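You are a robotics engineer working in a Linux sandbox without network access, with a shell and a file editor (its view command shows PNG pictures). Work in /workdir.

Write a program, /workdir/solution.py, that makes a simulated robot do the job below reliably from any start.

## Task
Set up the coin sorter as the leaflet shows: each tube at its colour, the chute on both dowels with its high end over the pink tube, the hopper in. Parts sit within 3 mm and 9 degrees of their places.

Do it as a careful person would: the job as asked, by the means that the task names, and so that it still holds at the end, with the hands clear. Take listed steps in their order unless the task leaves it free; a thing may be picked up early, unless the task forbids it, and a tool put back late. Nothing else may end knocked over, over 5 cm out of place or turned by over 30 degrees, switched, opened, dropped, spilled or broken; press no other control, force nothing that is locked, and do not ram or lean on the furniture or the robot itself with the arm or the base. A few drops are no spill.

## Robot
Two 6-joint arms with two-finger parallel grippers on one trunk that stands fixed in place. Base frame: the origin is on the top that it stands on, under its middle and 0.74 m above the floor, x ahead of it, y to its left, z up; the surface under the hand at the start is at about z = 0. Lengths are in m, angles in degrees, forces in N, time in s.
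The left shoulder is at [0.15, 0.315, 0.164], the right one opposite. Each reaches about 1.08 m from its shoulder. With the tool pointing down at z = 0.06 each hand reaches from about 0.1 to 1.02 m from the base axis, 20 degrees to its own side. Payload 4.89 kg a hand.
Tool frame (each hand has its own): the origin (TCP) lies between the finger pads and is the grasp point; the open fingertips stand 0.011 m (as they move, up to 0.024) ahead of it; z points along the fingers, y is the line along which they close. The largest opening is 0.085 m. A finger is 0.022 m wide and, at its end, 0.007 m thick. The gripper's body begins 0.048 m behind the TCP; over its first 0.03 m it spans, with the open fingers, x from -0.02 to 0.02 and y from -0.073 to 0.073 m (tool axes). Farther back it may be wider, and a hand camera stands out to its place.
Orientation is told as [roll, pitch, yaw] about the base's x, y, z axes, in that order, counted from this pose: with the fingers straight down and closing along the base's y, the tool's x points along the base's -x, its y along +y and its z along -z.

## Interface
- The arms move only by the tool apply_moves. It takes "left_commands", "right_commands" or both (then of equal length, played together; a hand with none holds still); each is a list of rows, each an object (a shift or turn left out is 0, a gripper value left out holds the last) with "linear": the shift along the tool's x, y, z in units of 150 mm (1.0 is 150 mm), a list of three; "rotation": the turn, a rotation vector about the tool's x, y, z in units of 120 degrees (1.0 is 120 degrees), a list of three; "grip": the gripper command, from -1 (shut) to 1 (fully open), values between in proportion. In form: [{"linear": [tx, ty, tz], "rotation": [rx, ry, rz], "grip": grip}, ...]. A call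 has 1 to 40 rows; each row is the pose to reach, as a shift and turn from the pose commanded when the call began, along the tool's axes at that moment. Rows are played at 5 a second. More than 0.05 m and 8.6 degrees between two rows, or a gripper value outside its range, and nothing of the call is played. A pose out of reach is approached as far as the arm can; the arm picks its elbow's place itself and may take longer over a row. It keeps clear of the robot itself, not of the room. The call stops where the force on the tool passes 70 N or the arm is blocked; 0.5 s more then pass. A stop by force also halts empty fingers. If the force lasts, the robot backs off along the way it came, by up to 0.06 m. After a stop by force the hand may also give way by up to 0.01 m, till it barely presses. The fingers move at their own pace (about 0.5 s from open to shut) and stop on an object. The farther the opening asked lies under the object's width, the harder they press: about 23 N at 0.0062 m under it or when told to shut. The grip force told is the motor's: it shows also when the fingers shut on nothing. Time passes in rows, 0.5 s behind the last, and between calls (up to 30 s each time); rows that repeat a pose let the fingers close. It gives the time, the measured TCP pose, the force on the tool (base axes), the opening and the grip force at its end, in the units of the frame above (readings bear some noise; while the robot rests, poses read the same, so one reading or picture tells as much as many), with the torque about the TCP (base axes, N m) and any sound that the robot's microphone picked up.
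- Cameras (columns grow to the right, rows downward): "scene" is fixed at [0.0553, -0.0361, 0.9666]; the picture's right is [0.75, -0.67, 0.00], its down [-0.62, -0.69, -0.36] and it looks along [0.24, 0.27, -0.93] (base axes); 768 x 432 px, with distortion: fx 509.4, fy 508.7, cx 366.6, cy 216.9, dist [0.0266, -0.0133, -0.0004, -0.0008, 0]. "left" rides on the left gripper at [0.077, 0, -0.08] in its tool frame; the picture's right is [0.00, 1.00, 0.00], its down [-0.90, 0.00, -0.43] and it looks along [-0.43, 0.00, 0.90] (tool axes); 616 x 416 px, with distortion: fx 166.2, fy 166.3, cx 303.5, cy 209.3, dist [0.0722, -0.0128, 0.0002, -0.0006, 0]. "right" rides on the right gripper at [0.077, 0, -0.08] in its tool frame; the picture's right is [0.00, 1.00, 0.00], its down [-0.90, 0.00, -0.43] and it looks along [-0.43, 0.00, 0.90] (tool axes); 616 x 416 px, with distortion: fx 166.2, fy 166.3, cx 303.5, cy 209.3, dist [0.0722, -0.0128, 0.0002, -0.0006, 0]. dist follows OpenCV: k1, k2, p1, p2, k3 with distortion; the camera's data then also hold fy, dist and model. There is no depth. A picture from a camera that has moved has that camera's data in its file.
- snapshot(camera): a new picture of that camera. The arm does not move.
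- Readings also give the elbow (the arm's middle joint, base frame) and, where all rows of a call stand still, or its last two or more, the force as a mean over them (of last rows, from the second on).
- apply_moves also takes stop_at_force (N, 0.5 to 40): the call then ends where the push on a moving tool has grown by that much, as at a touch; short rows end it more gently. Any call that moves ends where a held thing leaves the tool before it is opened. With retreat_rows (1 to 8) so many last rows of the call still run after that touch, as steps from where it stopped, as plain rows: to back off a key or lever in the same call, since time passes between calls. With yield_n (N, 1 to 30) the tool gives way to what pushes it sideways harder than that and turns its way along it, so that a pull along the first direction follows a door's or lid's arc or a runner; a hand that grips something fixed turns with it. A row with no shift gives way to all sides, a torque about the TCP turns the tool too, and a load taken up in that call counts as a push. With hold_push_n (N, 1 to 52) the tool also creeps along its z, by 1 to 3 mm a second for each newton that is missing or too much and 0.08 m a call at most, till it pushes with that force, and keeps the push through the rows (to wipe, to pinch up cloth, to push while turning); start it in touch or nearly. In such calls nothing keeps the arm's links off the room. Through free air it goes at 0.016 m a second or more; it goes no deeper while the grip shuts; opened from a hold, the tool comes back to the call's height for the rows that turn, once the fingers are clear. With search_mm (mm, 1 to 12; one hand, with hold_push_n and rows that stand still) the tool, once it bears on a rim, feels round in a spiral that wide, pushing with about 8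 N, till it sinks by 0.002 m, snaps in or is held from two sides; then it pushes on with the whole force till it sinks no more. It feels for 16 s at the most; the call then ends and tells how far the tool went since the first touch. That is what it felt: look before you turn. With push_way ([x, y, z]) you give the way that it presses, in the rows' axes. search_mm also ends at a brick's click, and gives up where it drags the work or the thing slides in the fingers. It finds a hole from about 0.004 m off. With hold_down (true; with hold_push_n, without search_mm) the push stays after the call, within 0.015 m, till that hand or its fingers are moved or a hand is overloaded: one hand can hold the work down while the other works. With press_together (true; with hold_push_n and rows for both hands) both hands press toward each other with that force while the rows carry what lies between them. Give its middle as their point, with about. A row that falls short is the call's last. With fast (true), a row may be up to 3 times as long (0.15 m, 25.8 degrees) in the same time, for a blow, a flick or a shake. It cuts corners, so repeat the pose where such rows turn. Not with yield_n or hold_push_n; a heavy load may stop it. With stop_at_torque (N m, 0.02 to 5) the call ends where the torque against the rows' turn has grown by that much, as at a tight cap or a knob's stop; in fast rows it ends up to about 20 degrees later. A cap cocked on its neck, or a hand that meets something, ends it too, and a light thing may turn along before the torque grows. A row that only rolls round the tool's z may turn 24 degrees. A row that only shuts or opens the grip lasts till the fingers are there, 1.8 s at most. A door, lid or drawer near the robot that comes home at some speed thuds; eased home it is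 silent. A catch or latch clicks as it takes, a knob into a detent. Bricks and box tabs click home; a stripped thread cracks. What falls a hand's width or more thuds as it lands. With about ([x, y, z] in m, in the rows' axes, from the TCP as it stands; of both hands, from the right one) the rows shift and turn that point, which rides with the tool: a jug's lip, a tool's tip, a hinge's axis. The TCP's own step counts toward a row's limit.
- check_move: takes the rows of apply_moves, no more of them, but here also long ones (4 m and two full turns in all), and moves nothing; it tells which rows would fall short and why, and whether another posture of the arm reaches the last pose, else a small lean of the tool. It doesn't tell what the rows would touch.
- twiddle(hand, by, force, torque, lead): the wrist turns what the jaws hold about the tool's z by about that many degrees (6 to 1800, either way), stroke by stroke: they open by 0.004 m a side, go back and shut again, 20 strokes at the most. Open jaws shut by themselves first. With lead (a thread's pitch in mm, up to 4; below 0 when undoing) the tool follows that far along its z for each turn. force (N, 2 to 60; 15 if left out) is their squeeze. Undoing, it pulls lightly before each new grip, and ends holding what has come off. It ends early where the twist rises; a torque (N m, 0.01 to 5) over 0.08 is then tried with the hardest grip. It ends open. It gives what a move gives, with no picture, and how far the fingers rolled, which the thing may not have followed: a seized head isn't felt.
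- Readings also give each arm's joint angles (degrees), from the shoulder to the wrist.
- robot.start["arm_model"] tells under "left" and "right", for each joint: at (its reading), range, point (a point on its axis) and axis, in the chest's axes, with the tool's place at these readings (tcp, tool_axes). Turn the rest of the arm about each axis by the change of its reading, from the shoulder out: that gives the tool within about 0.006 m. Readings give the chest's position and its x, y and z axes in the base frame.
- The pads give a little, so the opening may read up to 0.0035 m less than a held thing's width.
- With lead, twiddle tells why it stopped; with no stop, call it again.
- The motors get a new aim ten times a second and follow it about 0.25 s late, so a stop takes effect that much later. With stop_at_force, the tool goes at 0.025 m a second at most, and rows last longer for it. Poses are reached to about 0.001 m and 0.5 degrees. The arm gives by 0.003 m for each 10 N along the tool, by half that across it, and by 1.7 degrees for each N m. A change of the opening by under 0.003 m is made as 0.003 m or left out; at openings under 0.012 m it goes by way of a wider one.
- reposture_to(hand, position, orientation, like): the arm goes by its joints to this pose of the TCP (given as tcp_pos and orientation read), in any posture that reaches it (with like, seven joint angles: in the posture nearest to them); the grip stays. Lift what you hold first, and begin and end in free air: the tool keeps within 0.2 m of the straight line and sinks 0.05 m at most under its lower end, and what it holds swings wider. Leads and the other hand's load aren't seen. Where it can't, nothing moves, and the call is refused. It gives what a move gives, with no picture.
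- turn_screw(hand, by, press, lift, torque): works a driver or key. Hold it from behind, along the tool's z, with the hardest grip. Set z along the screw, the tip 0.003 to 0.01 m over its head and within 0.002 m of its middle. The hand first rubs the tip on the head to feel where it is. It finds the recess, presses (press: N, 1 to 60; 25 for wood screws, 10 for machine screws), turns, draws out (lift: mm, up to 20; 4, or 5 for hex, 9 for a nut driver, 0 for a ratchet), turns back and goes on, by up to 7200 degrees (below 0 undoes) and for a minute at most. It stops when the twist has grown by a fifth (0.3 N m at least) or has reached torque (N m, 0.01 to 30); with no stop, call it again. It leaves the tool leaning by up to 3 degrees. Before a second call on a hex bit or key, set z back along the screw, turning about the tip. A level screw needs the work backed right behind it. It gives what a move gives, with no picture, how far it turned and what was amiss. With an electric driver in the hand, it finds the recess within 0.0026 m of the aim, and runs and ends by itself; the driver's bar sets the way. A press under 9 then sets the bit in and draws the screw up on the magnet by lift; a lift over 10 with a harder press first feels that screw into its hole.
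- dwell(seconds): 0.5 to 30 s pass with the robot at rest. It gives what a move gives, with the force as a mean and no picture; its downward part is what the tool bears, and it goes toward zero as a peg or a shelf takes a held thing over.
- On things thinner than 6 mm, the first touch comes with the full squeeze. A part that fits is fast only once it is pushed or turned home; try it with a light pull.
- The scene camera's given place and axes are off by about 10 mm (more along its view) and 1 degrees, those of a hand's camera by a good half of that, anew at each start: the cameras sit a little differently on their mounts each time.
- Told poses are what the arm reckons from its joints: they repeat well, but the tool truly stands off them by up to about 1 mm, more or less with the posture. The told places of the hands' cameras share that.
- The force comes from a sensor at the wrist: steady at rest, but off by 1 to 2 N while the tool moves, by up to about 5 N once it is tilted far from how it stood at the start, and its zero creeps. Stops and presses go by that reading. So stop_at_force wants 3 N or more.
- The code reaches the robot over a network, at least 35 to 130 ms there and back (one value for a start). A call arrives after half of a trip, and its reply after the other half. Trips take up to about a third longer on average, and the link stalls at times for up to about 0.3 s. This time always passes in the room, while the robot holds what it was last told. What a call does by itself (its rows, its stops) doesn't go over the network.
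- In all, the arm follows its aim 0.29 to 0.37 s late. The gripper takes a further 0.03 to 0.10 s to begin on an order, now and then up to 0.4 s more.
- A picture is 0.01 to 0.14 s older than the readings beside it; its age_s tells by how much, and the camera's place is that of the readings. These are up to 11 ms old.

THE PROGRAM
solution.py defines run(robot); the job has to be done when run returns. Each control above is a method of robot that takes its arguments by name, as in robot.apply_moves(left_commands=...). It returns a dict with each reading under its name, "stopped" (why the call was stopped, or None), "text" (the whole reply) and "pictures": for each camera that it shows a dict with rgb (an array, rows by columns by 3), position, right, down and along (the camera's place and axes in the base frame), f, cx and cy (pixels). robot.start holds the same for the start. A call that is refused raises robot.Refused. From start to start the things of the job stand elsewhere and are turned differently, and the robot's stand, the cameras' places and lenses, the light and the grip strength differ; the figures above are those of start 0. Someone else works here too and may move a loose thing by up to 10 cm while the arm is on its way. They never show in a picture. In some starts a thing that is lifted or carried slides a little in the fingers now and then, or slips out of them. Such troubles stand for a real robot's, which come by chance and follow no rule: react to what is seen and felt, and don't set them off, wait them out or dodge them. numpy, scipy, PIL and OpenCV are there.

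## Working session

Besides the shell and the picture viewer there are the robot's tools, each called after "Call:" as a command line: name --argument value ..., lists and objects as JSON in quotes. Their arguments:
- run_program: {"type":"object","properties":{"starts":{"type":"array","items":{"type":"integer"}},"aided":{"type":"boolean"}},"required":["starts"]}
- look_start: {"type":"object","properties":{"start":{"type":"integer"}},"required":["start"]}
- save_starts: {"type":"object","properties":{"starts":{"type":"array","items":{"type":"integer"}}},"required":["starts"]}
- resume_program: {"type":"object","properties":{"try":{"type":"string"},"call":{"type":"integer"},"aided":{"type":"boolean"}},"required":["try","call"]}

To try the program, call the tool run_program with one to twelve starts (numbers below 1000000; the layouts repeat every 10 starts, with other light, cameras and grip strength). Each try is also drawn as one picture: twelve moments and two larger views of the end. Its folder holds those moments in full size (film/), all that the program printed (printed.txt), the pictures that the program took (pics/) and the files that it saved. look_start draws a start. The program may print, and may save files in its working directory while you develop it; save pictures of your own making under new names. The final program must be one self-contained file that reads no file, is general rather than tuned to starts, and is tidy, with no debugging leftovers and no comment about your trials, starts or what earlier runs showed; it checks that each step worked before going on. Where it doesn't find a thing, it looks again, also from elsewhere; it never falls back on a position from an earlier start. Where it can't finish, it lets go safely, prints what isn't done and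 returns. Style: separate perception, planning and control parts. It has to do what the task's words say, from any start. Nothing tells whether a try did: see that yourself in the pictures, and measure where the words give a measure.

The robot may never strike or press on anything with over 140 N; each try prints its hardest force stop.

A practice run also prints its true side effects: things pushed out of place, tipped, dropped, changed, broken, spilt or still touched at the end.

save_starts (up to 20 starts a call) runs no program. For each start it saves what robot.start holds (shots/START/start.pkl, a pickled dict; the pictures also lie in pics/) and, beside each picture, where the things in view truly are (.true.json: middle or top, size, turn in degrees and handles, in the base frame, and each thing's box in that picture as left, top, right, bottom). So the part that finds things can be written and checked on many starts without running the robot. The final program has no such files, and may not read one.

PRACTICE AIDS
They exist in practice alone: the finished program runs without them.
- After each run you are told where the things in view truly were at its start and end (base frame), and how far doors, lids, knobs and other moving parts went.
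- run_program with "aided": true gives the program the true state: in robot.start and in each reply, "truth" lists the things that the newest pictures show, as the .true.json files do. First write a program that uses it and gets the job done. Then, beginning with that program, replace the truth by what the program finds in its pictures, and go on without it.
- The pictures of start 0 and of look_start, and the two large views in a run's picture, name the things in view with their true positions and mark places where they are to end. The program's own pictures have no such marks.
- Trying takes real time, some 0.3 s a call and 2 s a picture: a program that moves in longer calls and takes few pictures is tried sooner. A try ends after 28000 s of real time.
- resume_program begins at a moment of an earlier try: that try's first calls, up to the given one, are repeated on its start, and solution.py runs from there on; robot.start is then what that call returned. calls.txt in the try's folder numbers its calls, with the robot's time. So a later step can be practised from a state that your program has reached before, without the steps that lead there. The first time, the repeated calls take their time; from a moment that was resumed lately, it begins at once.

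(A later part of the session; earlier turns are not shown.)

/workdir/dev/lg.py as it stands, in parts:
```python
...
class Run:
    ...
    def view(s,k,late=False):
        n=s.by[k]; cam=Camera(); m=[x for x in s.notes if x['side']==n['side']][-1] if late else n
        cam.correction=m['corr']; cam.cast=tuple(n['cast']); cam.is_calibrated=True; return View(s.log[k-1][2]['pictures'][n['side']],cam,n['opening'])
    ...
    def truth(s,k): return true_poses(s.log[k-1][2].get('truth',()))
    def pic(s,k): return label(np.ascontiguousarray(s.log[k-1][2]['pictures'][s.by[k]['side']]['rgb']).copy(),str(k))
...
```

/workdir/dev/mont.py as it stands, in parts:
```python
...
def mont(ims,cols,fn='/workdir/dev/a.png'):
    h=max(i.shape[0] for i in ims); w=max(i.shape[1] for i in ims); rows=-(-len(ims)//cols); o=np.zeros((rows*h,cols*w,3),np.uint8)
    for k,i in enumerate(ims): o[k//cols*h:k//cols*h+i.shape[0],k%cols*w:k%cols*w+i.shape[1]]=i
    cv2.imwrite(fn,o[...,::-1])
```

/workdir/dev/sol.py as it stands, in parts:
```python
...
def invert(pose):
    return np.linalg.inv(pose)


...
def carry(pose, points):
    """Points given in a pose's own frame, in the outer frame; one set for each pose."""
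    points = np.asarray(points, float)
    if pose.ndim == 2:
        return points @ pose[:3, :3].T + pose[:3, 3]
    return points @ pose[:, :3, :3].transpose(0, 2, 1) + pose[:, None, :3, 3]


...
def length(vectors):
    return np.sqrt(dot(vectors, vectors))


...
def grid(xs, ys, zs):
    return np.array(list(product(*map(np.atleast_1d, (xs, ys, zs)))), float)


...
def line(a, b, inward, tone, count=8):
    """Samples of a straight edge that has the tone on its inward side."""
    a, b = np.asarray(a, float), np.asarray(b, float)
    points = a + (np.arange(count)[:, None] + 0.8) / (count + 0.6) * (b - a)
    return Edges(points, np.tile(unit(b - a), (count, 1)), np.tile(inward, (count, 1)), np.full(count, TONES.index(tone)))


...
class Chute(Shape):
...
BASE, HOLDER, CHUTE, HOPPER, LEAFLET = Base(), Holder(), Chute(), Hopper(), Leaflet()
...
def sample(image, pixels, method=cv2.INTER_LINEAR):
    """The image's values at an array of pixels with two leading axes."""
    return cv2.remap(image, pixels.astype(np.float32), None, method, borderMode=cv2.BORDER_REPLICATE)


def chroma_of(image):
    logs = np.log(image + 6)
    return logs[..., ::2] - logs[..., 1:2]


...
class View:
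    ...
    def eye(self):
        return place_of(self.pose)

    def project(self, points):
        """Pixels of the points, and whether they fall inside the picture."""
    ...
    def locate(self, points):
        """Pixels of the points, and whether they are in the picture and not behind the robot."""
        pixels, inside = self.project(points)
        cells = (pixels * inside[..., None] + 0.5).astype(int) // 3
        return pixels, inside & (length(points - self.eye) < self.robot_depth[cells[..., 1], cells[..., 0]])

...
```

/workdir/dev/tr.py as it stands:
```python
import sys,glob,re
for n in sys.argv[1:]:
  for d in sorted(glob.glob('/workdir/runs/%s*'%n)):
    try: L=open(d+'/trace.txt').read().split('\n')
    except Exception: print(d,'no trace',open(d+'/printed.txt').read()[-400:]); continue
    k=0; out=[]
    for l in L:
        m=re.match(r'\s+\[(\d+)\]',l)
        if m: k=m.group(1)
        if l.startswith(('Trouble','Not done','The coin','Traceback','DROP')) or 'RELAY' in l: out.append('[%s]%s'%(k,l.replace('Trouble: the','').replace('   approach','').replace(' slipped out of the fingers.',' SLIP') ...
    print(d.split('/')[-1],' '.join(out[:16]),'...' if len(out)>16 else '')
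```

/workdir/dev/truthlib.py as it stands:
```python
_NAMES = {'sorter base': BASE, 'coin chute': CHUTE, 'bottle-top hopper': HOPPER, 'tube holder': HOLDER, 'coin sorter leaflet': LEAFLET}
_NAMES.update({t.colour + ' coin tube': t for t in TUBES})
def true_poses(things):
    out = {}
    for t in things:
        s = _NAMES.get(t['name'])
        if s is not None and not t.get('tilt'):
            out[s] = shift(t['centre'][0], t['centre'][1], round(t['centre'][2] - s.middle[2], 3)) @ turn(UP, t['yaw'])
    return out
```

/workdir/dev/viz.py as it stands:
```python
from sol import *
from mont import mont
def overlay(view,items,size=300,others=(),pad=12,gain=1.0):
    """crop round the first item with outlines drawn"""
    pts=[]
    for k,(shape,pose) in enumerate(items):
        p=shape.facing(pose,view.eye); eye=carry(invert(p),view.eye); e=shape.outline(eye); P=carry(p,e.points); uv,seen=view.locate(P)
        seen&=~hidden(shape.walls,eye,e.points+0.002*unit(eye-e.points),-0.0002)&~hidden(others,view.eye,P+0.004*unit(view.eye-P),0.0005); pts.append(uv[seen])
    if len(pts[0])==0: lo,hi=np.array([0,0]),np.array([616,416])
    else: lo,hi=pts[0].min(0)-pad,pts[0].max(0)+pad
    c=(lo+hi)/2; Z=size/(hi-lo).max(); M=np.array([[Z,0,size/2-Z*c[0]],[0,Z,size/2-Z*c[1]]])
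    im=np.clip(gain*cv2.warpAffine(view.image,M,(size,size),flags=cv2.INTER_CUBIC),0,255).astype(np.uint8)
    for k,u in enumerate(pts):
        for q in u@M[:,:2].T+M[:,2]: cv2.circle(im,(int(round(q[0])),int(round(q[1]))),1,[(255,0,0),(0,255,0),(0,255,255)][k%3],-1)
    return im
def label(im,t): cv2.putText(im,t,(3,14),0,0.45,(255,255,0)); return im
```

Call:
run_program --starts '[58,50,51,52,53,56]' --aided true

```text
start 58: the program ran to its end; ended at 644 s after 356 calls; force stops 0; side effects: none; picture: runs/021_start58/film.png
truly, at the start (base frame, m): sorter base middle [0.336, 0.214, 0.051], turned -92.0 degrees; pink coin tube middle [0.082, 0.197, 0.03], turned 98.0 degrees; yellow coin tube middle [0.149, -0.004, 0.03], turned -125.0 degrees; green coin tube middle [0.124, 0.258, 0.03], turned 106.0 degrees; blue coin tube middle [0.123, 0.13, 0.03], turned -86.0 degrees; purple coin tube middle [0.215, 0.237, 0.035], turned 91.0 degrees; coin chute middle [0.306, 0.433, 0.046], turned -178.0 degrees; bottle-top hopper middle [0.294, -0.058, 0.028], turned -178.0 degrees; coin sorter leaflet middle [0.525, 0.142, 0.133], turned -87.0 degrees; pink plug middle [0.352, -0.152, 0.006], turned -90.0 degrees; pink plug middle [0.352, -0.248, 0.006], turned -90.0 degrees; tube holder middle [0.215, 0.183, 0.007], turned -89.0 degrees; pink lead middle [0.249, -0.2, 0.003]
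truly, at the end (base frame, m): sorter base middle [0.336, 0.215, 0.051], turned -92.0 degrees; pink coin tube middle [0.338, 0.266, 0.048], turned 68.0 degrees; yellow coin tube middle [0.337, 0.231, 0.048], turned 172.0 degrees; green coin tube middle [0.335, 0.195, 0.048], turned 82.0 degrees; blue coin tube middle [0.334, 0.158, 0.048], turned -104.0 degrees; purple coin tube middle [0.333, 0.123, 0.048], turned 82.0 degrees; coin chute middle [0.337, 0.214, 0.13], turned -92.0 degrees; bottle-top hopper middle [0.34, 0.306, 0.191], turned -164.0 degrees
hopper
None
The coin sorter is set up.
calls 356 pics 90 real 633 cpu 103

start 50: the program ran to its end; ended at 720 s after 390 calls; force stops 0; side effects: none; picture: runs/021_start50/film.png
truly, at the start (base frame, m): sorter base middle [0.382, 0.192, 0.051], turned -104.0 degrees; pink coin tube middle [0.245, 0.122, 0.035], turned 95.0 degrees; yellow coin tube middle [0.165, 0.107, 0.03], turned -1.0 degrees; green coin tube middle [0.079, 0.132, 0.03], turned 46.0 degrees; blue coin tube middle [0.147, 0.179, 0.03], turned 100.0 degrees; purple coin tube middle [0.241, 0.176, 0.035], turned 95.0 degrees; coin chute middle [0.292, 0.414, 0.046], turned 176.0 degrees; bottle-top hopper middle [0.266, -0.107, 0.028], turned 90.0 degrees; coin sorter leaflet middle [0.588, 0.13, 0.133], turned -94.0 degrees; tube holder middle [0.245, 0.122, 0.007], turned -85.0 degrees; pink plug middle [0.352, -0.152, 0.006], turned -90.0 degrees; pink plug middle [0.352, -0.248, 0.006], turned -90.0 degrees; pink lead middle [0.249, -0.2, 0.003]; yellow plug middle [0.352, -0.292, 0.006], turned -90.0 degrees
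truly, at the end (base frame, m): sorter base middle [0.382, 0.192, 0.051], turned -104.0 degrees; pink coin tube middle [0.395, 0.242, 0.048], turned 75.0 degrees; yellow coin tube middle [0.386, 0.208, 0.048], turned -31.0 degrees; green coin tube middle [0.378, 0.173, 0.048], turned 21.0 degrees; blue coin tube middle [0.369, 0.138, 0.048], turned -142.0 degrees; purple coin tube middle [0.36, 0.102, 0.048], turned 95.0 degrees; coin chute middle [0.382, 0.192, 0.13], turned -104.0 degrees; bottle-top hopper middle [0.405, 0.281, 0.191], turned 114.0 degrees
hopper
None
The coin sorter is set up.
calls 390 pics 100 real 748 cpu 116

start 51: the program ran to its end; ended at 1695 s after 714 calls; force stops 0; side effects: cs rack was pushed out of place; picture: runs/021_start51/film.png
truly, at the start (base frame, m): sorter base middle [0.348, 0.202, 0.051], turned -93.0 degrees; pink coin tube middle [0.137, 0.108, 0.03], turned 63.0 degrees; yellow coin tube middle [0.241, -0.018, 0.03], turned 115.0 degrees; green coin tube middle [0.153, 0.297, 0.03], turned -112.0 degrees; blue coin tube middle [0.062, 0.212, 0.03], turned 63.0 degrees; purple coin tube middle [0.127, 0.225, 0.03], turned 142.0 degrees; coin chute middle [0.334, 0.444, 0.046], turned 174.0 degrees; bottle-top hopper middle [0.356, -0.019, 0.028], turned 54.0 degrees; coin sorter leaflet middle [0.563, 0.086, 0.133], turned -95.0 degrees; pink plug middle [0.352, -0.152, 0.006], turned -90.0 degrees; tube holder middle [0.208, 0.19, 0.007], turned -90.0 degrees
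truly, at the end (base frame, m): sorter base middle [0.397, 0.163, 0.051], turned -94.0 degrees; green coin tube middle [0.393, 0.141, 0.049], turned -169.0 degrees; blue coin tube middle [0.392, 0.107, 0.048], turned 38.0 degrees; purple coin tube middle [0.39, 0.071, 0.048], turned 20.0 degrees; coin chute middle [0.328, 0.176, 0.051], turned -169.0 degrees; bottle-top hopper middle [0.356, -0.019, 0.028], turned 54.0 degrees; pink lead middle [0.249, -0.2, 0.003]; pink plug middle [0.352, -0.248, 0.006], turned -90.0 degrees; yellow plug middle [0.352, -0.292, 0.006], turned -90.0 degrees; pink plug middle [0.352, -0.152, 0.006], turned -90.0 degrees; yellow lead middle [0.248, -0.34, 0.003]; yellow plug middle [0.352, -0.388, 0.006], turned -90.0 degrees
Giving up: too many attempts have failed.
Trouble: the left hand has no free way.
Not done: pink tube, chute, hopper.
calls 714 pics 178 real 1605 cpu 476

start 52: the program ran to its end; ended at 793 s after 419 calls; force stops 0; side effects: none; picture: runs/021_start52/film.png
truly, at the start (base frame, m): sorter base middle [0.365, 0.194, 0.051], turned -72.0 degrees; pink coin tube middle [0.125, 0.161, 0.03], turned 81.0 degrees; yellow coin tube middle [0.213, 0.003, 0.03], turned -24.0 degrees; green coin tube middle [0.227, 0.34, 0.03], turned -2.0 degrees; blue coin tube middle [0.127, 0.076, 0.03], turned -156.0 degrees; coin chute middle [0.303, 0.463, 0.046], turned 149.0 degrees; bottle-top hopper middle [0.263, -0.064, 0.028], turned -18.0 degrees; coin sorter leaflet middle [0.595, 0.154, 0.133], turned -85.0 degrees; pink plug middle [0.352, -0.152, 0.006], turned -90.0 degrees; tube holder middle [0.208, 0.19, 0.007], turned -90.0 degrees
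truly, at the end (base frame, m): sorter base middle [0.365, 0.195, 0.051], turned -72.0 degrees; yellow coin tube middle [0.361, 0.209, 0.048], turned -172.0 degrees; green coin tube middle [0.371, 0.176, 0.048], turned -8.0 degrees; blue coin tube middle [0.382, 0.141, 0.048], turned 130.0 degrees; purple coin tube middle [0.393, 0.106, 0.048], turned -96.0 degrees; coin chute middle [0.365, 0.195, 0.13], turned -73.0 degrees; bottle-top hopper middle [0.337, 0.282, 0.191], turned 30.0 degrees
hopper
None
The coin sorter is set up.
calls 419 pics 106 real 816 cpu 137

start 53: the program ran to its end; ended at 1542 s after 606 calls; force stops 0; side effects: none; picture: runs/021_start53/film.png
truly, at the start (base frame, m): sorter base middle [0.342, 0.168, 0.051], turned 97.0 degrees; pink coin tube middle [0.201, 0.178, 0.035], turned 92.0 degrees; yellow coin tube middle [0.128, 0.149, 0.03], turned -104.0 degrees; green coin tube middle [0.233, 0.338, 0.03], turned -34.0 degrees; blue coin tube middle [0.072, 0.178, 0.03], turned 43.0 degrees; purple coin tube middle [0.16, 0.224, 0.03], turned 87.0 degrees; coin chute middle [0.442, 0.41, 0.046], turned 173.0 degrees; bottle-top hopper middle [0.248, -0.086, 0.028], turned -64.0 degrees; coin sorter leaflet middle [0.594, 0.137, 0.133], turned -88.0 degrees; pink plug middle [0.352, -0.152, 0.006], turned -90.0 degrees; tube holder middle [0.201, 0.178, 0.007], turned -88.0 degrees; pink plug middle [0.352, -0.248, 0.006], turned -90.0 degrees; pink lead middle [0.249, -0.2, 0.003]; yellow plug middle [0.352, -0.292, 0.006], turned -90.0 degrees
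truly, at the end (base frame, m): sorter base middle [0.341, 0.168, 0.051], turned 97.0 degrees; pink coin tube middle [0.347, 0.117, 0.048], turned 71.0 degrees; yellow coin tube middle [0.343, 0.152, 0.048], turned -122.0 degrees; green coin tube middle [0.34, 0.188, 0.048], turned -38.0 degrees; blue coin tube middle [0.335, 0.223, 0.048], turned 21.0 degrees; purple coin tube middle [0.33, 0.26, 0.048], turned 74.0 degrees; coin chute middle [0.432, 0.241, 0.023], turned 100.0 degrees; bottle-top hopper middle [0.248, -0.086, 0.028], turned -64.0 degrees
Trouble: no hand can bring the chute to its place.
Giving up: too many attempts have failed.
Not done: chute, hopper.
calls 606 pics 159 real 1678 cpu 583

start 56: the program ran to its end; ended at 657 s after 366 calls; force stops 0; side effects: none; picture: runs/021_start56/film.png
truly, at the start (base frame, m): sorter base middle [0.376, 0.48, 0.051], turned -94.0 degrees; pink coin tube middle [0.208, 0.595, 0.03], turned 100.0 degrees; yellow coin tube middle [0.182, 0.384, 0.03], turned -18.0 degrees; green coin tube middle [0.256, 0.54, 0.035], turned 92.0 degrees; blue coin tube middle [0.262, 0.378, 0.035], turned 92.0 degrees; purple coin tube middle [0.143, 0.608, 0.03], turned 106.0 degrees; coin chute middle [0.386, 0.727, 0.046], turned 176.0 degrees; bottle-top hopper middle [0.077, 0.24, 0.028], turned -76.0 degrees; pink plug middle [0.352, 0.052, 0.006], turned -90.0 degrees; yellow plug middle [0.352, 0.008, 0.006], turned -90.0 degrees; pink plug middle [0.352, 0.148, 0.006], turned -90.0 degrees; yellow plug middle [0.352, -0.088, 0.006], turned -90.0 degrees; pink lead middle [0.249, 0.1, 0.003]; yellow lead middle [0.248, -0.04, 0.003]
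truly, at the end (base frame, m): sorter base middle [0.376, 0.48, 0.051], turned -94.0 degrees; pink coin tube middle [0.381, 0.532, 0.048], turned -138.0 degrees; yellow coin tube middle [0.378, 0.497, 0.048], turned 112.0 degrees; green coin tube middle [0.375, 0.461, 0.048], turned 51.0 degrees; blue coin tube middle [0.373, 0.424, 0.048], turned 24.0 degrees; purple coin tube middle [0.37, 0.389, 0.048], turned 58.0 degrees; coin chute middle [0.376, 0.481, 0.13], turned -95.0 degrees; bottle-top hopper middle [0.383, 0.573, 0.191], turned -33.0 degrees
hopper
None
The coin sorter is set up.
calls 366 pics 93 real 601 cpu 68
```

```bash
cd /workdir; python dev/tr.py 021; for s in 51 53; do echo == $s; grep -n "DROP" runs/021_start$s/trace.txt; done; awk '/DROPPED chute/{f=1} f' runs/021_start51/trace.txt | cut -c1-190 | head -90
```

```text
021_start50 [122]DROPPED blue tube 6 13 [0.263 0.146 0.144] [122]Trouble: dropped. [143] blue tube right cost 12.2 tilt 0/0 RELAY 17s [164] blue tube right cost 8.5 tilt 45/45 RELAY 13s [172] blue tube is not between the fingers. [172] blue tube right cost 8.3 tilt 45/45 RELAY 10s [177] blue tube right cost 9.2 tilt 45/45 RELAY 13s [329]DROPPED hopper 4 7 [ 0.266 -0.107  0.098] [329]Trouble: dropped. [388]The coin sorter is set up. 
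021_start51 [126]DROPPED blue tube 4 7 [0.062 0.213 0.1  ] [126]Trouble: dropped. [190] green tube SLIP [267] pink tube SLIP [330]DROPPED chute 16 26 [0.361 0.252 0.186] [330]Trouble: dropped. [621] pink tube does not sit right. [698] left hand has no free way. [698] left hand has no free way. [698] left hand has no free way. [698] left hand has no free way. [698] left hand has no free way. [698] left hand has no free way. [698] left hand has no free way. [698] left hand has no free way. [698] left hand has no free way. ...
021_start52 [107] purple tube SLIP [206]DROPPED yellow tube 18 23 [0.345 0.168 0.152] [206]Trouble: dropped. [225] yellow tube left cost 10.8 tilt 45/45 RELAY 19s [309]DROPPED chute 3 7 [0.321 0.452 0.078] [309]Trouble: dropped. [417]The coin sorter is set up. 
021_start53 [147]DROPPED green tube 5 7 [0.235 0.338 0.111] [147]Trouble: dropped. [261]DROPPED chute 19 24 [0.311 0.201 0.189] [261]Trouble: dropped. [296] chute is not where it was. [380] chute left cost 9.9 tilt 20/0 RELAY 21s [384] chute is not where it was. [402]Trouble: no hand can bring the chute to its place. [421]Trouble: no hand can bring the chute to its place. [443]Trouble: no hand can bring the chute to its place. [462]Trouble: no hand can bring the chute to its place. [481]Trouble: no hand can bring the chute to its place. [500]Trouble: no hand can bring the chute to its place. [519]Trouble: no hand can bring the chute to its place. [544]Trouble: no hand can bring the chute to its place. [563]Trouble: no hand can bring the chute to its place. ...
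021_start56 [180]DROPPED pink tube 8 13 [0.34  0.561 0.139] [180]Trouble: dropped. [199] pink tube left cost 11.5 tilt 15/0 RELAY 9s [220] pink tube left cost 8.6 tilt 45/45 RELAY 6s [308]DROPPED hopper 20 28 [0.38  0.446 0.243] [308]Trouble: dropped. [363]The coin sorter is set up. 
021_start58 [154]DROPPED green tube 5 18 [0.187 0.246 0.125] [154]Trouble: dropped. [263]DROPPED chute 3 7 [0.327 0.433 0.077] [263]Trouble: dropped. [353]The coin sorter is set up. 
== 51
34:DROPPED blue tube 4 7 [0.062 0.213 0.1  ]
129:DROPPED chute 16 26 [0.361 0.252 0.186]
== 53
47:DROPPED green tube 5 7 [0.235 0.338 0.111]
105:DROPPED chute 19 24 [0.311 0.201 0.189]
DROPPED chute 16 26 [0.361 0.252 0.186]
Trouble: dropped.
chute
     askew c0.68 s0.11 m0.27 err -5.7 -1.2 28.0 yaw -168.13 tilt 75.3/34 at [0.331, 0.271, 0.093]
   [341] find chute 2 True c0.62 s0.16 m0.29 err -38.6 -21.3 -70.0 yaw -161.11 tilt 90.0/34 at [0.331, 0.271, 0.093]  10.0s
     askew none
   [351] find chute 3 False c0.59 s0.07 m0.22 err -54.6 -65.3 -74.0 yaw -145.77 tilt 90.0/23 at [0.335, 0.258, 0.097]  5.7s
     askew c0.65 s0.13 m0.28 err -12.2 0.7 -3.9 yaw -167.99 tilt 71.2/23 at [0.335, 0.258, 0.097]
   [355] find chute 3 True c0.66 s0.13 m0.28 err -22.6 -14.2 -50.9 yaw -174.87 tilt 0.0/23 at [0.335, 0.258, 0.097]  14.1s
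     askew none
   [365] find chute 3 False c0.67 s0.09 m0.26 err -27.3 -40.1 -74.0 yaw 167.26 tilt 90.0/23 at [0.335, 0.258, 0.097]  7.6s
     askew c0.74 s0.22 m0.38 err 318.8 -261.7 100.8 yaw -11.45 tilt 81.3/23 at [0.335, 0.258, 0.097]
   [369] find chute 3 True c0.65 s0.12 m0.27 err -21.4 -5.7 -74.0 yaw -176.44 tilt 90.0/23 at [0.335, 0.258, 0.097] -> err 318.8 -261.7 100.8 yaw -11.45 tilt 81.3/23 at [0.335, 0.258, 0.097]
     askew c0.68 s0.12 m0.29 err -21.7 -1.2 -53.1 yaw -179.28 tilt 60.5/23 at [0.335, 0.258, 0.097]
   [375] find chute 3 True c0.68 s0.17 m0.32 err -22.3 -18.9 -50.9 yaw 178.73 tilt 0.0/23 at [0.335, 0.258, 0.097]  11.6s
     askew none
   [385] find chute 3 False c0.70 s0.11 m0.28 err 12.9 -53.6 -74.0 yaw -64.27 tilt 90.0/23 at [0.335, 0.258, 0.097]  5.9s
     askew c0.58 s0.15 m0.26 err -25.9 -38.0 -41.0 yaw 177.92 tilt 79.7/23 at [0.335, 0.258, 0.097]
   [392] find chute 3 False c0.56 s0.15 m0.25 err -32.0 -13.8 -74.0 yaw -171.47 tilt 90.0/23 at [0.335, 0.258, 0.097]  11.3s
     askew c0.59 s0.14 m0.26 err -43.5 -4.6 -11.0 yaw 178.51 tilt 94.2/23 at [0.335, 0.258, 0.097]
   [395] find chute 3 False c0.60 s0.13 m0.26 err -17.5 -28.6 -51.1 yaw 158.15 tilt 0.0/23 at [0.335, 0.258, 0.097]  11.7s
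     askew c0.71 s0.08 m0.27 err 3.2 -17.1 -14.6 yaw -159.09 tilt 75.4/23 at [0.335, 0.258, 0.097]
   [402] find chute 2 False c0.72 s0.06 m0.26 err 181.6 23.0 -51.1 yaw 136.69 tilt 0.0/23 at [0.335, 0.258, 0.097]  8.2s
     askew c0.78 s0.15 m0.35 err 230.7 -207.1 114.2 yaw 140.88 tilt 102.3/23 at [0.335, 0.258, 0.097]
   [407] find chute 3 True c0.61 s0.15 m0.27 err 58.6 -292.2 -73.9 yaw 58.29 tilt 90.0/23 at [0.335, 0.258, 0.097] -> err 230.7 -207.1 114.2 yaw 140.88 tilt 102.3/23 at [0.335, 0.258, 0.097]
     askew none
   [418] find chute 3 False none  2.4s
     askew c0.75 s0.14 m0.33 err 213.3 -369.4 118.6 yaw -98.58 tilt 48.3/23 at [0.335, 0.258, 0.097]
   [421] find chute 3 True c0.66 s0.13 m0.28 err -21.9 -11.0 -74.1 yaw -177.29 tilt 90.0/23 at [0.335, 0.258, 0.097]  10.2s
     askew c0.78 s0.07 m0.29 err -8.8 -9.2 79.9 yaw -122.10 tilt 87.3/35 at [0.35, 0.239, 0.096]
   [432] find chute 3 False c0.68 s0.09 m0.26 err -45.5 11.7 -72.9 yaw -166.18 tilt 90.0/35 at [0.35, 0.239, 0.096]  5.3s
     askew c0.80 s0.22 m0.41 err 198.7 -243.1 88.0 yaw 20.32 tilt 99.4/41 at [0.353, 0.235, 0.092]
   [435] find chute 3 True c0.64 s0.13 m0.28 err -33.6 -19.0 -69.0 yaw -71.19 tilt 90.0/41 at [0.353, 0.235, 0.092] -> err 198.7 -243.1 88.0 yaw 20.32 tilt 99.4/41 at [0.353, 0.235, 0.092] 1
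     askew c0.53 s0.11 m0.22 err 220.1 -200.8 6.9 yaw 144.83 tilt 71.1/41 at [0.353, 0.235, 0.092]
   [447] find chute 3 False none  2.6s
     askew c0.69 s0.20 m0.35 err 264.3 -260.9 65.3 yaw -79.58 tilt 87.5/41 at [0.353, 0.235, 0.092]
   [452] find chute 3 True c0.66 s0.10 m0.26 err -30.2 -22.0 -69.0 yaw -6.77 tilt 90.0/41 at [0.353, 0.235, 0.092] -> err 264.3 -260.9 65.3 yaw -79.58 tilt 87.5/41 at [0.353, 0.235, 0.092] 1
     askew c0.80 s0.05 m0.28 err 148.5 -37.3 155.2 yaw -39.69 tilt 118.0/41 at [0.353, 0.235, 0.092]
   [460] find chute 3 True c0.70 s0.09 m0.27 err -19.8 -3.3 -69.0 yaw 140.18 tilt 90.0/41 at [0.353, 0.235, 0.092]  10.3s
   [464] find base 1 False c0.77 s0.04 m0.26 err 51.8 -85.8 -0.0 yaw -127.62  1.2s
     askew none
   [471] find chute 3 False c0.63 s0.09 m0.25 err -77.0 -12.8 -62.9 yaw -132.74 tilt 90.0/73 at [0.357, 0.195, 0.086]  6.3s
     askew c0.74 s0.10 m0.30 err 212.7 -31.1 180.5 yaw -12.70 tilt 35.6/47 at [0.355, 0.212, 0.085]
   [478] find chute 2 False c0.58 s0.16 m0.27 err -53.1 -39.8 -62.0 yaw 143.70 tilt 90.0/47 at [0.355, 0.212, 0.085]  8.7s
     askew c0.60 s0.17 m0.28 err -47.4 -6.5 -18.1 yaw 148.36 tilt 93.3/47 at [0.355, 0.212, 0.085]
   [481] find chute 3 False c0.51 s0.18 m0.24 err 2.6 22.8 -62.0 yaw 14.31 tilt 90.0/47 at [0.355, 0.212, 0.085]  13.6s
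     askew c0.80 s0.22 m0.42 err 148.2 -73.0 106.6 yaw 100.81 tilt 96.2/47 at [0.355, 0.212, 0.085]
   [487] find chute 3 True c0.60 s0.13 m0.26 err -39.1 14.1 -62.1 yaw 138.73 tilt 90.0/47 at [0.355, 0.212, 0.085] -> err 148.2 -73.0 106.6 yaw 100.81 tilt 96.2/47 at [0.355, 0.212, 0.085] 1
     askew c0.60 s0.11 m0.25 err 160.8 -58.7 -12.9 yaw 142.32 tilt 72.5/47 at [0.355, 0.212, 0.085]
   [497] find chute 3 False c0.56 s0.12 m0.24 err 95.6 -51.2 -62.0 yaw -105.40 tilt 90.0/47 at [0.355, 0.212, 0.085]  4.3s
     askew c0.68 s0.11 m0.28 err -98.0 -30.5 55.3 yaw 144.58 tilt 79.6/47 at [0.355, 0.212, 0.085]
   [500] find chute 3 True c0.69 s0.10 m0.28 err 148.0 -4.2 -62.0 yaw 148.10 tilt 90.0/47 at [0.355, 0.212, 0.085]  11.9s
     askew c0.54 s0.12 m0.23 err 145.5 -3.5 -41.3 yaw 123.47 tilt 80.7/47 at [0.355, 0.212, 0.085]
   [510] find chute 3 False c0.61 s0.13 m0.26 err 93.9 -37.0 -62.0 yaw -121.53 tilt 90.0/47 at [0.355, 0.212, 0.085]  5.0s
     askew c0.70 s0.13 m0.30 err 88.5 5.2 16.0 yaw -99.16 tilt 94.4/47 at [0.355, 0.212, 0.085]
   [514] find chute 3 False c0.59 s0.12 m0.25 err 104.8 -54.7 -62.1 yaw 96.15 tilt 90.0/47 at [0.355, 0.212, 0.085]  10.8s
     askew c0.68 s0.09 m0.26 err 85.1 110.9 65.9 yaw -129.87 tilt 82.0/47 at [0.355, 0.212, 0.085]
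   [519] find chute 3 False c0.54 s0.09 m0.21 err -41.7 55.7 -62.1 yaw 5.58 tilt 90.0/47 at [0.355, 0.212, 0.085]  11.5s
     askew c0.61 s0.10 m0.24 err -88.4 -37.8 -3.2 yaw -171.51 tilt 99.8/47 at [0.355, 0.212, 0.085]
   [525] find chute 3 False c0.60 s0.08 m0.23 err -50.9 75.1 -61.9 yaw -164.97 tilt 90.0/47 at [0.355, 0.212, 0.085]  12.5s
     askew c0.74 s0.31 m0.45 err 1.5 8.3 -4.2 yaw 5.66 tilt 46.2/47 at [0.355, 0.212, 0.085]
   [530] find chute 3 True c0.74 s0.10 m0.29 err -339.9 -123.9 -39.0 yaw -119.58 tilt 0.0/47 at [0.355, 0.212, 0.085] -> err 1.5 8.3 -4.2 yaw 5.66 tilt 46.2/47 at [0.355, 0.212, 0.085] 12.5s
     askew c0.72 s0.13 m0.31 err -5.6 1.9 -27.9 yaw -2.17 tilt 81.4/47 at [0.355, 0.212, 0.085]
   [541] find chute 3 False c0.70 s0.11 m0.29 err -2.6 13.0 -61.9 yaw 5.34 tilt 90.0/47 at [0.355, 0.212, 0.085]  7.0s
     askew c0.73 s0.12 m0.30 err 200.4 -13.8 74.1 yaw -73.05 tilt 17.2/47 at [0.355, 0.212, 0.085]
   [545] find chute 3 True c0.56 s0.12 m0.24 err 284.2 106.9 -62.0 yaw -29.39 tilt 90.0/47 at [0.355, 0.212, 0.085] -> err 200.4 -13.8 74.1 yaw -73.05 tilt 17.2/47 at [0.355, 0.212, 0.085] 1
     askew c0.55 s0.13 m0.24 err 168.6 34.4 -16.9 yaw 152.17 tilt 88.9/47 at [0.355, 0.212, 0.085]
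   [556] find chute 3 False c0.62 s0.10 m0.25 err 153.3 16.5 -62.0 yaw 139.04 tilt 90.0/47 at [0.355, 0.212, 0.085]  4.2s
     askew c0.77 s0.14 m0.34 err 139.1 15.0 11.9 yaw 113.70 tilt 71.9/47 at [0.355, 0.212, 0.085]
   [560] find chute 3 True c0.57 s0.13 m0.24 err 135.7 -57.2 -62.1 yaw 110.17 tilt 90.0/47 at [0.355, 0.212, 0.085] -> err 139.1 15.0 11.9 yaw 113.70 tilt 71.9/47 at [0.355, 0.212, 0.085] 12
     askew c0.54 s0.09 m0.21 err 142.0 -4.7 -17.0 yaw 125.31 tilt 86.8/47 at [0.355, 0.212, 0.085]
   [570] find chute 3 False c0.55 s0.14 m0.24 err 127.5 51.5 -62.0 yaw 157.95 tilt 90.0/47 at [0.355, 0.212, 0.085]  5.7s
     askew c0.72 s0.12 m0.30 err 92.5 -42.3 25.8 yaw 134.15 tilt 90.9/47 at [0.355, 0.212, 0.085]
   [573] find chute 3 True c0.70 s0.20 m0.35 err 100.4 -72.7 -62.1 yaw 87.20 tilt 90.0/47 at [0.355, 0.212, 0.085]  12.6s
   [584] find base 1 False c0.62 s0.06 m0.23 err -135.7 -63.0 -0.1 yaw 101.75  0.9s
   [584] find holder 1 True c0.82 s0.67 m0.79 err 1.2 -12.1 0.1 yaw -179.76  0.4s
     askew c0.73 s0.07 m0.27 err 172.0 -9.3 150.6 yaw -17.86 tilt 83.2/85 at [0.304, 0.172, 0.071]
   [584] find chute 3 False c0.53 s0.09 m0.21 err 137.5 -37.8 -48.0 yaw 121.17 tilt 90.0/85 at [0.304, 0.172, 0.071]  5.4s
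     askew c0.74 s0.11 m0.30 err 122.1 82.9 93.0 yaw 118.16 tilt 130.5/85 at [0.304, 0.172, 0.071]
   [588] find chute 3 False c0.64 s0.11 m0.26 err 14.6 -4.5 -48.0 yaw 85.50 tilt 90.0/85 at [0.304, 0.172, 0.071]  11.4s
     askew c0.76 s0.18 m0.36 err 54.7 65.6 77.1 yaw -63.39 tilt 55.2/85 at [0.304, 0.172, 0.071]
   [594] find chute 3 True c0.69 s0.15 m0.31 err 17.6 50.4 -48.0 yaw 1.24 tilt 90.0/85 at [0.304, 0.172, 0.071]  9.8s
     askew c0.72 s0.24 m0.39 err -32.1 32.5 10.8 yaw -21.53 tilt 94.1/133 at [0.328, 0.176, 0.051]
   [605] find chute 3 True c0.71 s0.11 m0.29 err -25.9 16.9 -27.9 yaw -8.34 tilt 90.0/133 at [0.328, 0.176, 0.051] -> err -32.1 32.5 10.8 yaw -21.53 tilt 94.1/133 at [0.328, 0.176, 0.051] 6.
   [611] confirm base True c0.87 s0.58 m0.77 err -0.7 1.0 0.0 yaw 0.38
   [611] sits pink tube False c0.77 s0.00 m0.23 err -3.4 -0.1 -0.8 tilt 0.2/9
   [621] sits pink tube False c0.76 s0.00 m0.23 err -3.4 -0.1 -0.8 tilt 0.2/9
Trouble: the pink tube does not sit right.
pink tube
     askew c0.82 s0.04 m0.28 err 56.7 -349.4 88.7 tilt 54.9/9
```

View /workdir/runs/021_start51/film.png

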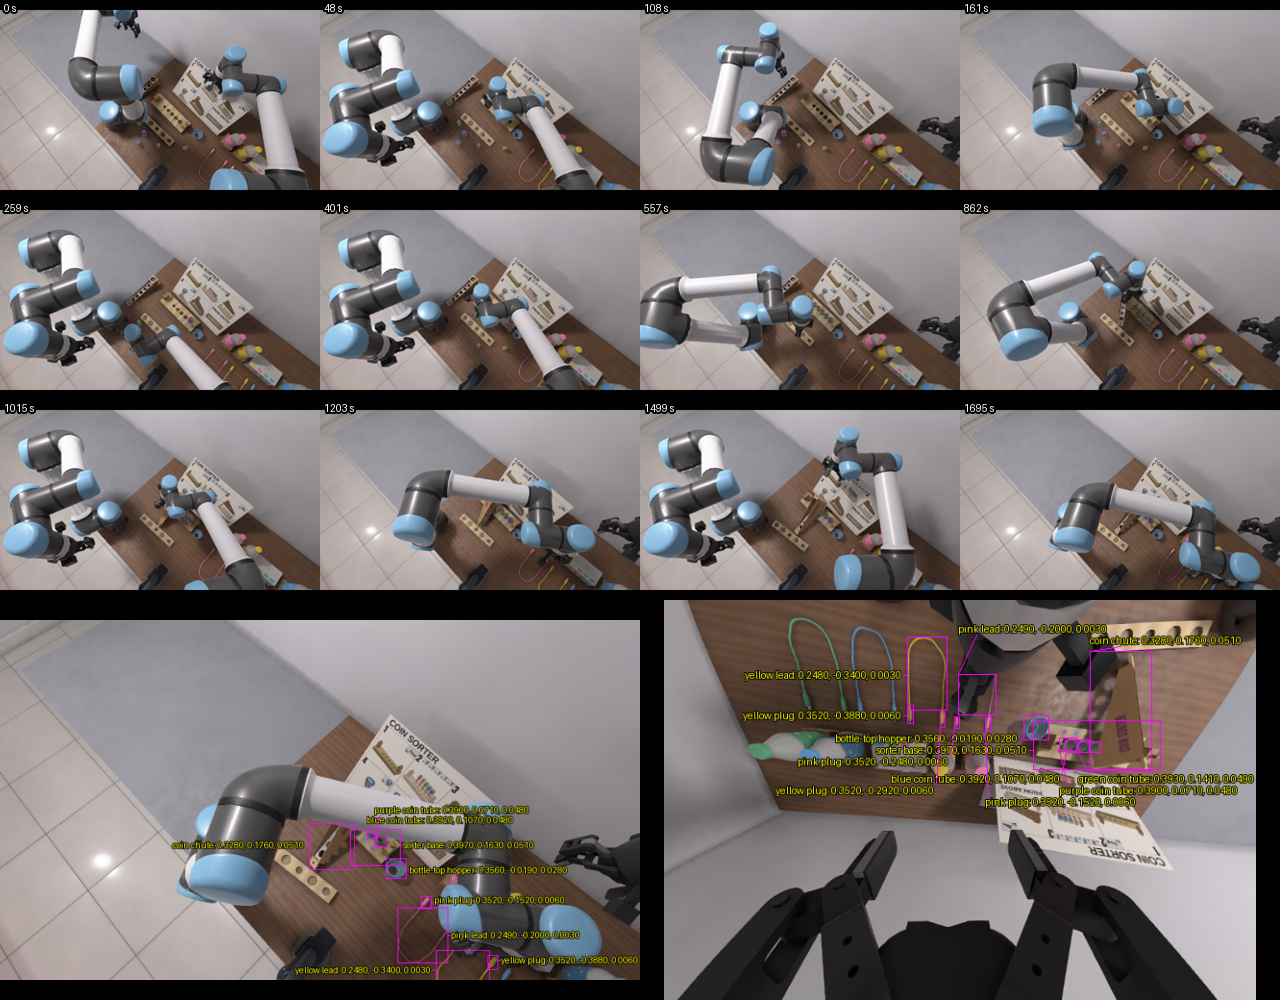

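```bash
cd /workdir; awk '/DROPPED chute/{f=1} f' runs/021_start53/trace.txt | cut -c1-200 | head -42; cd dev; python - <<'EOF'
from lg import *
ims=[]
r=Run('021_start51'); ks=[k for k in sorted(r.by) if k>330][:6]; print(ks); ims+=[r.pic(k) for k in ks[:3]]
r=Run('021_start53'); ks=[k for k in sorted(r.by) if k>261]; print(ks[:40]); ims+=[r.pic(k) for k in (ks[0],ks[1],296,380 if 380 in ks else ks[30],384,402)]
mont(ims,3)
EOF
```

```text
DROPPED chute 19 24 [0.311 0.201 0.189]
Trouble: dropped.
chute
     askew c0.70 s0.16 m0.32 err 160.0 -191.8 61.4 yaw 21.40 tilt 32.4/94 at [0.412, 0.249, 0.075]
   [272] find chute 2 False c0.67 s0.09 m0.26 err -35.9 -34.0 -52.0 yaw 178.73 tilt 90.0/94 at [0.412, 0.249, 0.075]  7.8s
     askew c0.82 s0.05 m0.29 err 89.0 -29.2 212.2 yaw 90.90 tilt 122.0/94 at [0.412, 0.249, 0.075]
   [275] find chute 3 True c0.71 s0.09 m0.27 err 17.6 10.2 -52.0 yaw -109.02 tilt 90.0/94 at [0.412, 0.249, 0.075]  11.3s
     askew c0.81 s0.17 m0.38 err 30.3 55.7 145.7 yaw 85.37 tilt 9.8/117 at [0.419, 0.232, 0.068]
   [285] find chute 3 True c0.61 s0.05 m0.21 err -29.4 5.4 -45.0 yaw -77.55 tilt 90.0/117 at [0.419, 0.232, 0.068] -> err 30.3 55.7 145.7 yaw 85.37 tilt 9.8/117 at [0.419, 0.232, 0.068] 6.8s
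   [292] confirm base True c0.73 s0.53 m0.61 err -1.6 0.7 0.3 yaw -0.60
   [292] sits pink tube True c0.89 s0.44 m0.66 err -1.2 0.3 0.3
   [292] sits yellow tube True c0.90 s0.49 m0.71 err -1.2 0.7 0.3
   [292] sits green tube True c0.81 s0.40 m0.57 err -1.2 0.5 0.2
   [292] sits blue tube True c0.88 s0.52 m0.72 err -1.6 0.5 0.3
   [292] sits purple tube True c0.92 s0.47 m0.71 err -0.8 0.1 0.3
   approach chute left cost 1.2 tilt 10/0 seat 2s
   [296] find chute 1 False c0.72 s0.10 m0.28 err -30.1 -39.1 -47.0 yaw -109.31 tilt 90.0/94 at [0.415, 0.224, 0.07]  1.6s
   [296] confirm chute False c0.34 s0.02 m0.11 err 34.3 63.7 143.7 yaw 89.38 tilt 9.8/94 at [0.415, 0.224, 0.07]
Trouble: the chute is not where it was.
chute
     askew c0.65 s0.08 m0.25 err -9.4 -24.6 27.4 yaw -158.60 tilt 51.7/94 at [0.415, 0.224, 0.07]
   [304] find chute 2 False c0.61 s0.11 m0.25 err -142.2 -238.1 -47.0 yaw 164.21 tilt 90.0/94 at [0.415, 0.224, 0.07]  7.6s
     askew c0.68 s0.05 m0.24 err -209.9 -130.0 22.0 yaw 121.53 tilt 75.9/94 at [0.415, 0.224, 0.07]
   [307] find chute 3 True c0.69 s0.22 m0.36 err -5.1 -1.7 -47.1 yaw 0.70 tilt 90.0/94 at [0.415, 0.224, 0.07]  14.0s
     askew c0.67 s0.11 m0.28 err 22.5 -16.3 152.5 yaw 75.69 tilt 21.2/103 at [0.419, 0.228, 0.069]
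   [317] find chute 3 False c0.74 s0.07 m0.27 err -23.4 -18.8 -46.0 yaw -161.56 tilt 90.0/103 at [0.419, 0.228, 0.069]  7.8s
     askew c0.68 s0.08 m0.25 err 24.1 -31.9 -8.4 yaw -95.29 tilt 89.7/94 at [0.416, 0.225, 0.07]
   [321] find chute 3 True c0.72 s0.23 m0.38 err -9.8 -4.3 -47.1 yaw 3.81 tilt 90.0/94 at [0.416, 0.225, 0.07]  13.8s
     askew c0.80 s0.11 m0.33 err 17.6 36.3 118.6 yaw 100.00 tilt 9.8/100 at [0.421, 0.23, 0.069]
   [331] find chute 3 False c0.74 s0.05 m0.26 err -25.5 -20.3 -46.1 yaw -160.79 tilt 90.0/100 at [0.421, 0.23, 0.069]  6.1s
     askew c0.66 s0.09 m0.25 err 22.0 -88.1 -3.4 yaw -117.67 tilt 57.6/94 at [0.419, 0.228, 0.07]
   [335] find chute 3 True c0.70 s0.22 m0.37 err -6.7 -4.1 -47.1 yaw 2.86 tilt 90.0/94 at [0.419, 0.228, 0.07]  11.3s
     askew c0.69 s0.06 m0.25 err 33.3 30.7 44.9 yaw -127.48 tilt 97.0/105 at [0.418, 0.227, 0.069]
   [345] find chute 3 False c0.71 s0.06 m0.26 err -22.6 -16.2 -45.9 yaw -162.85 tilt 90.0/105 at [0.418, 0.227, 0.069]  6.1s
     askew c0.73 s0.12 m0.31 err -47.8 -16.9 -40.7 yaw 175.71 tilt 104.2/94 at [0.415, 0.224, 0.07]
   [349] find chute 3 True c0.70 s0.15 m0.31 err -2.5 -0.1 -47.1 yaw 0.97 tilt 90.0/94 at [0.415, 0.224, 0.07]  11.3s
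     askew c0.71 s0.09 m0.28 err 29.5 -37.6 75.2 yaw -147.66 tilt 103.6/101 at [0.417, 0.228, 0.07]
   [359] find chute 3 False c0.66 s0.09 m0.26 err -24.2 -75.0 -46.9 yaw -33.33 tilt 90.0/101 at [0.417, 0.228, 0.07]  5.6s
     askew c0.70 s0.07 m0.26 err -11.1 5.5 63.6 yaw -123.76 tilt 71.1/94 at [0.415, 0.226, 0.07]
   [363] find chute 3 True c0.69 s0.20 m0.34 err -9.4 -5.8 -47.2 yaw 3.76 tilt 90.0/94 at [0.415, 0.226, 0.07]  10.3s
     askew c0.84 s0.16 m0.38 err 9.8 -45.4 152.2 yaw 78.11 tilt 106.1/89 at [0.432, 0.241, 0.023]
   [373] find chute 3 True c0.72 s0.06 m0.26 err -34.8 -31.8 -0.1 yaw -149.51 tilt 90.0/89 at [0.432, 0.241, 0.023] -> err 9.8 -45.4 152.2 yaw 78.11 tilt 106.1/89 at [0.432, 0.241, 0.023] 5.3s
[338, 341, 344, 347, 351, 355]
[269, 272, 275, 278, 281, 285, 289, 292, 296, 301, 304, 307, 310, 313, 317, 321, 324, 327, 331, 335, 338, 341, 345, 349, 352, 355, 359, 363, 366, 369, 373, 377, 380, 384, 389, 392, 395, 398, 402, 408]
```

View /workdir/dev/a.png

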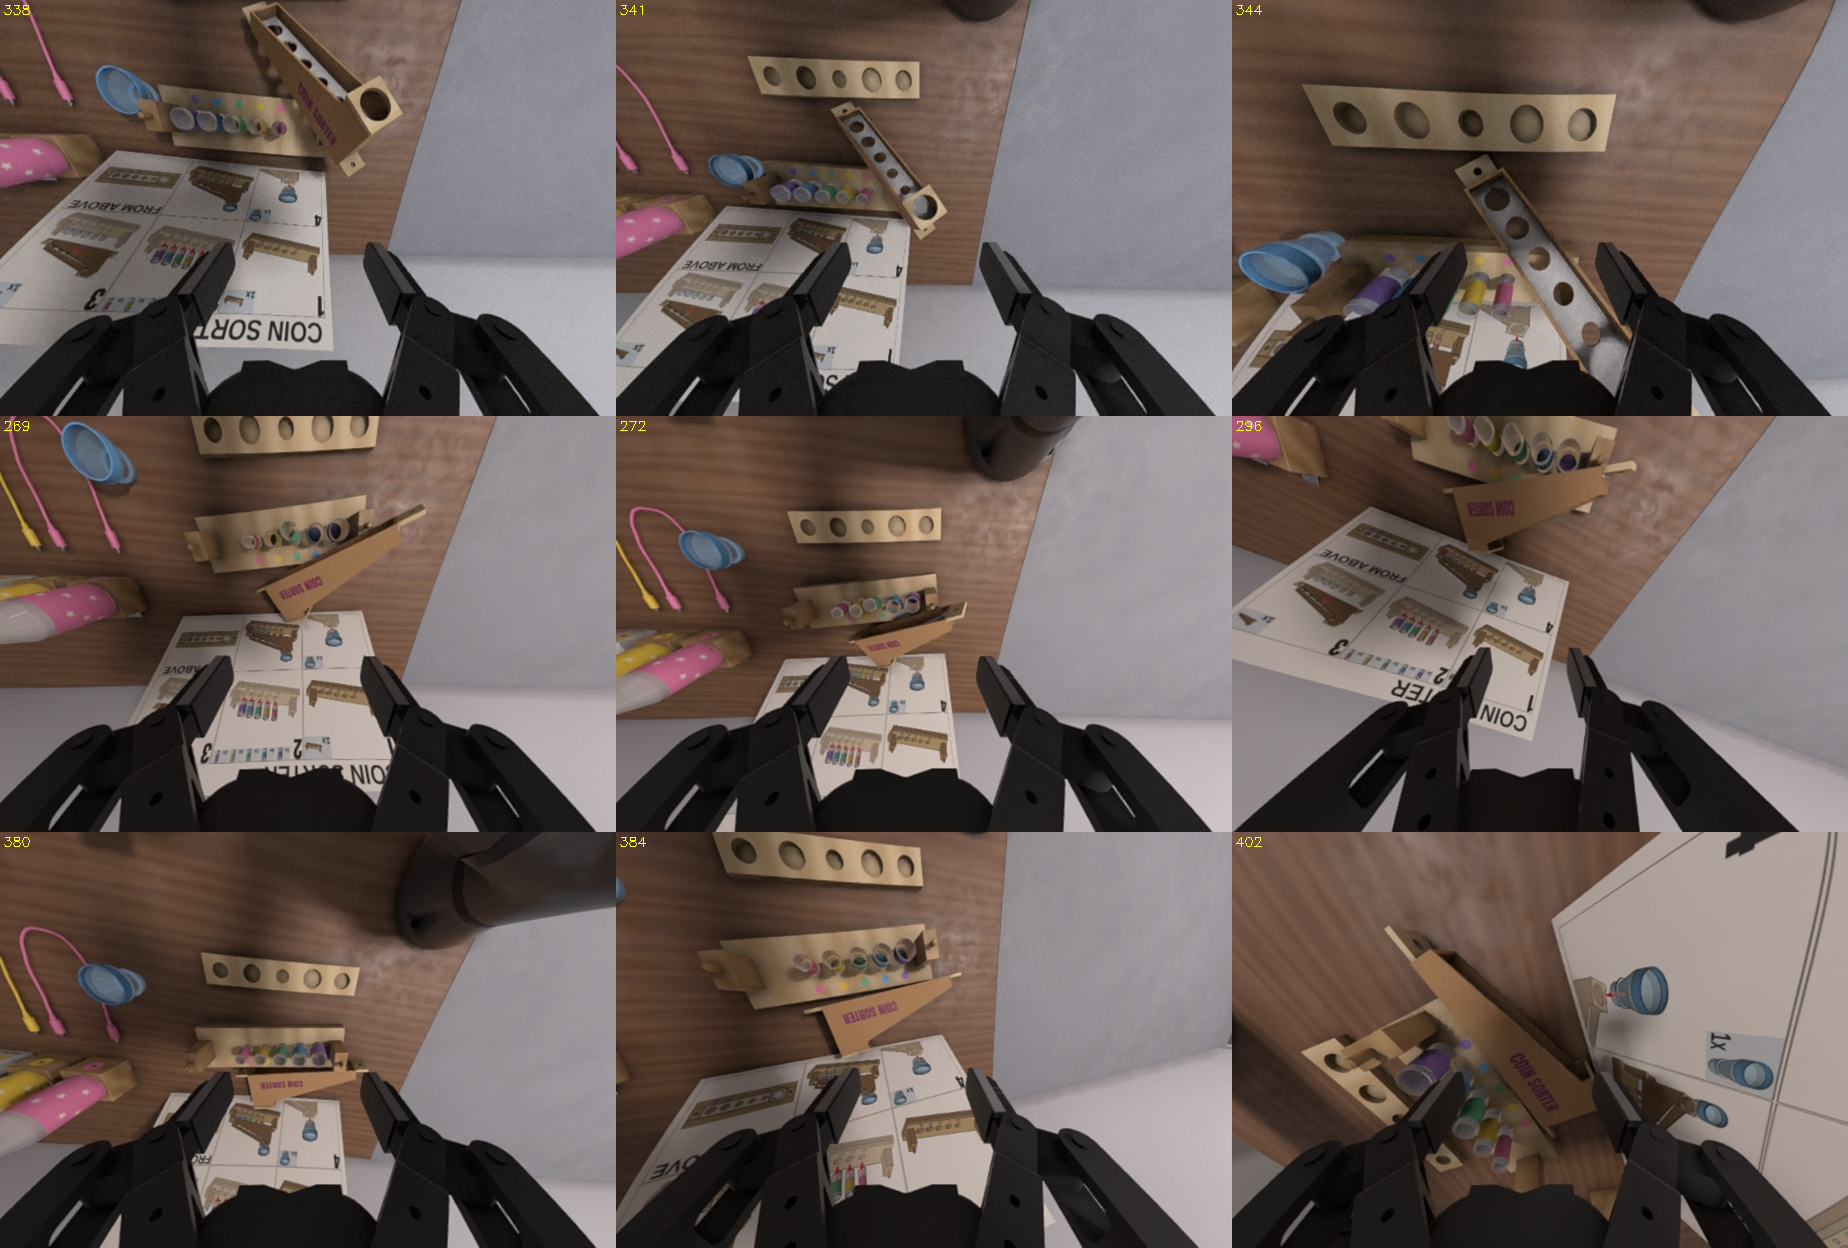

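```bash
cd /workdir/dev; cat > t32.py <<'EOF'
from lg import *
ims=[]; best={}
for name in ['020_start40','020_start41','020_start43','021_start53']:
    r=Run(name)
    for k in sorted(r.by):
        T=r.truth(k)
        if CHUTE not in T or r.by[k]['load']: continue
        v=r.view(k,True); eye=carry(invert(T[CHUTE]),v.eye)
        for side in (-1,1):
            pts=carry(T[CHUTE],grid(np.linspace(-.11,0.05,8),side*Chute.HALF,(0.01,0.04)))
            q=v.locate(pts)[1].mean()**4*side*eye[1]/length(eye)**3
            if q>best.get((name,side),(0,))[0]: best[name,side]=(q,v,T[CHUTE])
for (name,side),(q,v,p) in sorted(best.items(),key=lambda x:x[0]):
    X,Z=np.meshgrid(np.arange(-.13,.13,.0004),np.arange(.1,-.005,-.0004))
    P=carry(p,np.stack([X,side*Chute.HALF+0*X,Z],-1).reshape(-1,3)).reshape(*X.shape,3)
    f=sample(v.image,v.project(P)[0]); c=chroma_of(f)-np.float32(v.camera.cast)
    im=np.clip(f*1.8,0,255).astype(np.uint8)
    m=(c[...,1]>-0.05)&(c[...,0]>0.4)&(Z<0.0555-0.288*X)
    print(name,side,m.sum(),np.percentile(X[m],[3,97]).round(3),np.percentile(Z[m],[3,97]).round(3),np.percentile(c[m],[10,50,90],axis=0).round(2).tolist()) if m.any() else 0
    for x in np.arange(-.1,.11,.05): cv2.line(im,(int((x+.13)/.0004),0),(int((x+.13)/.0004),600),(0,255,0))
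    for z in np.arange(0,.1,.02): cv2.line(im,(0,int((.1-z)/.0004)),(700,int((.1-z)/.0004)),(0,255,0))
    ims.append(label(im,'%s %d'%(name,side)))
mont(ims[:6],2)
EOF
python t32.py
```

```text
020_start40 -1 8172 [-0.089 -0.002] [-0.003  0.036] [[0.49, -0.01], [0.6, 0.12], [0.71, 0.24]]
020_start40 1 4786 [-0.086 -0.002] [0.022 0.034] [[0.6, -0.04], [0.65, 0.03], [0.72, 0.11]]
020_start41 -1 8201 [-0.088 -0.001] [-0.002  0.035] [[0.47, -0.02], [0.58, 0.11], [0.69, 0.23]]
020_start41 1 3565 [-0.087 -0.008] [0.023 0.034] [[0.59, -0.04], [0.64, 0.0], [0.71, 0.09]]
020_start43 -1 2282 [-0.071 -0.007] [0.02 0.03] [[0.4, -0.04], [0.42, -0.02], [0.45, 0.02]]
020_start43 1 5813 [-0.086 -0.005] [0.022 0.034] [[0.49, -0.04], [0.55, 0.02], [0.61, 0.11]]
021_start53 1 5250 [-0.087 -0.007] [0.022 0.034] [[0.57, -0.04], [0.63, 0.03], [0.7, 0.13]]
```

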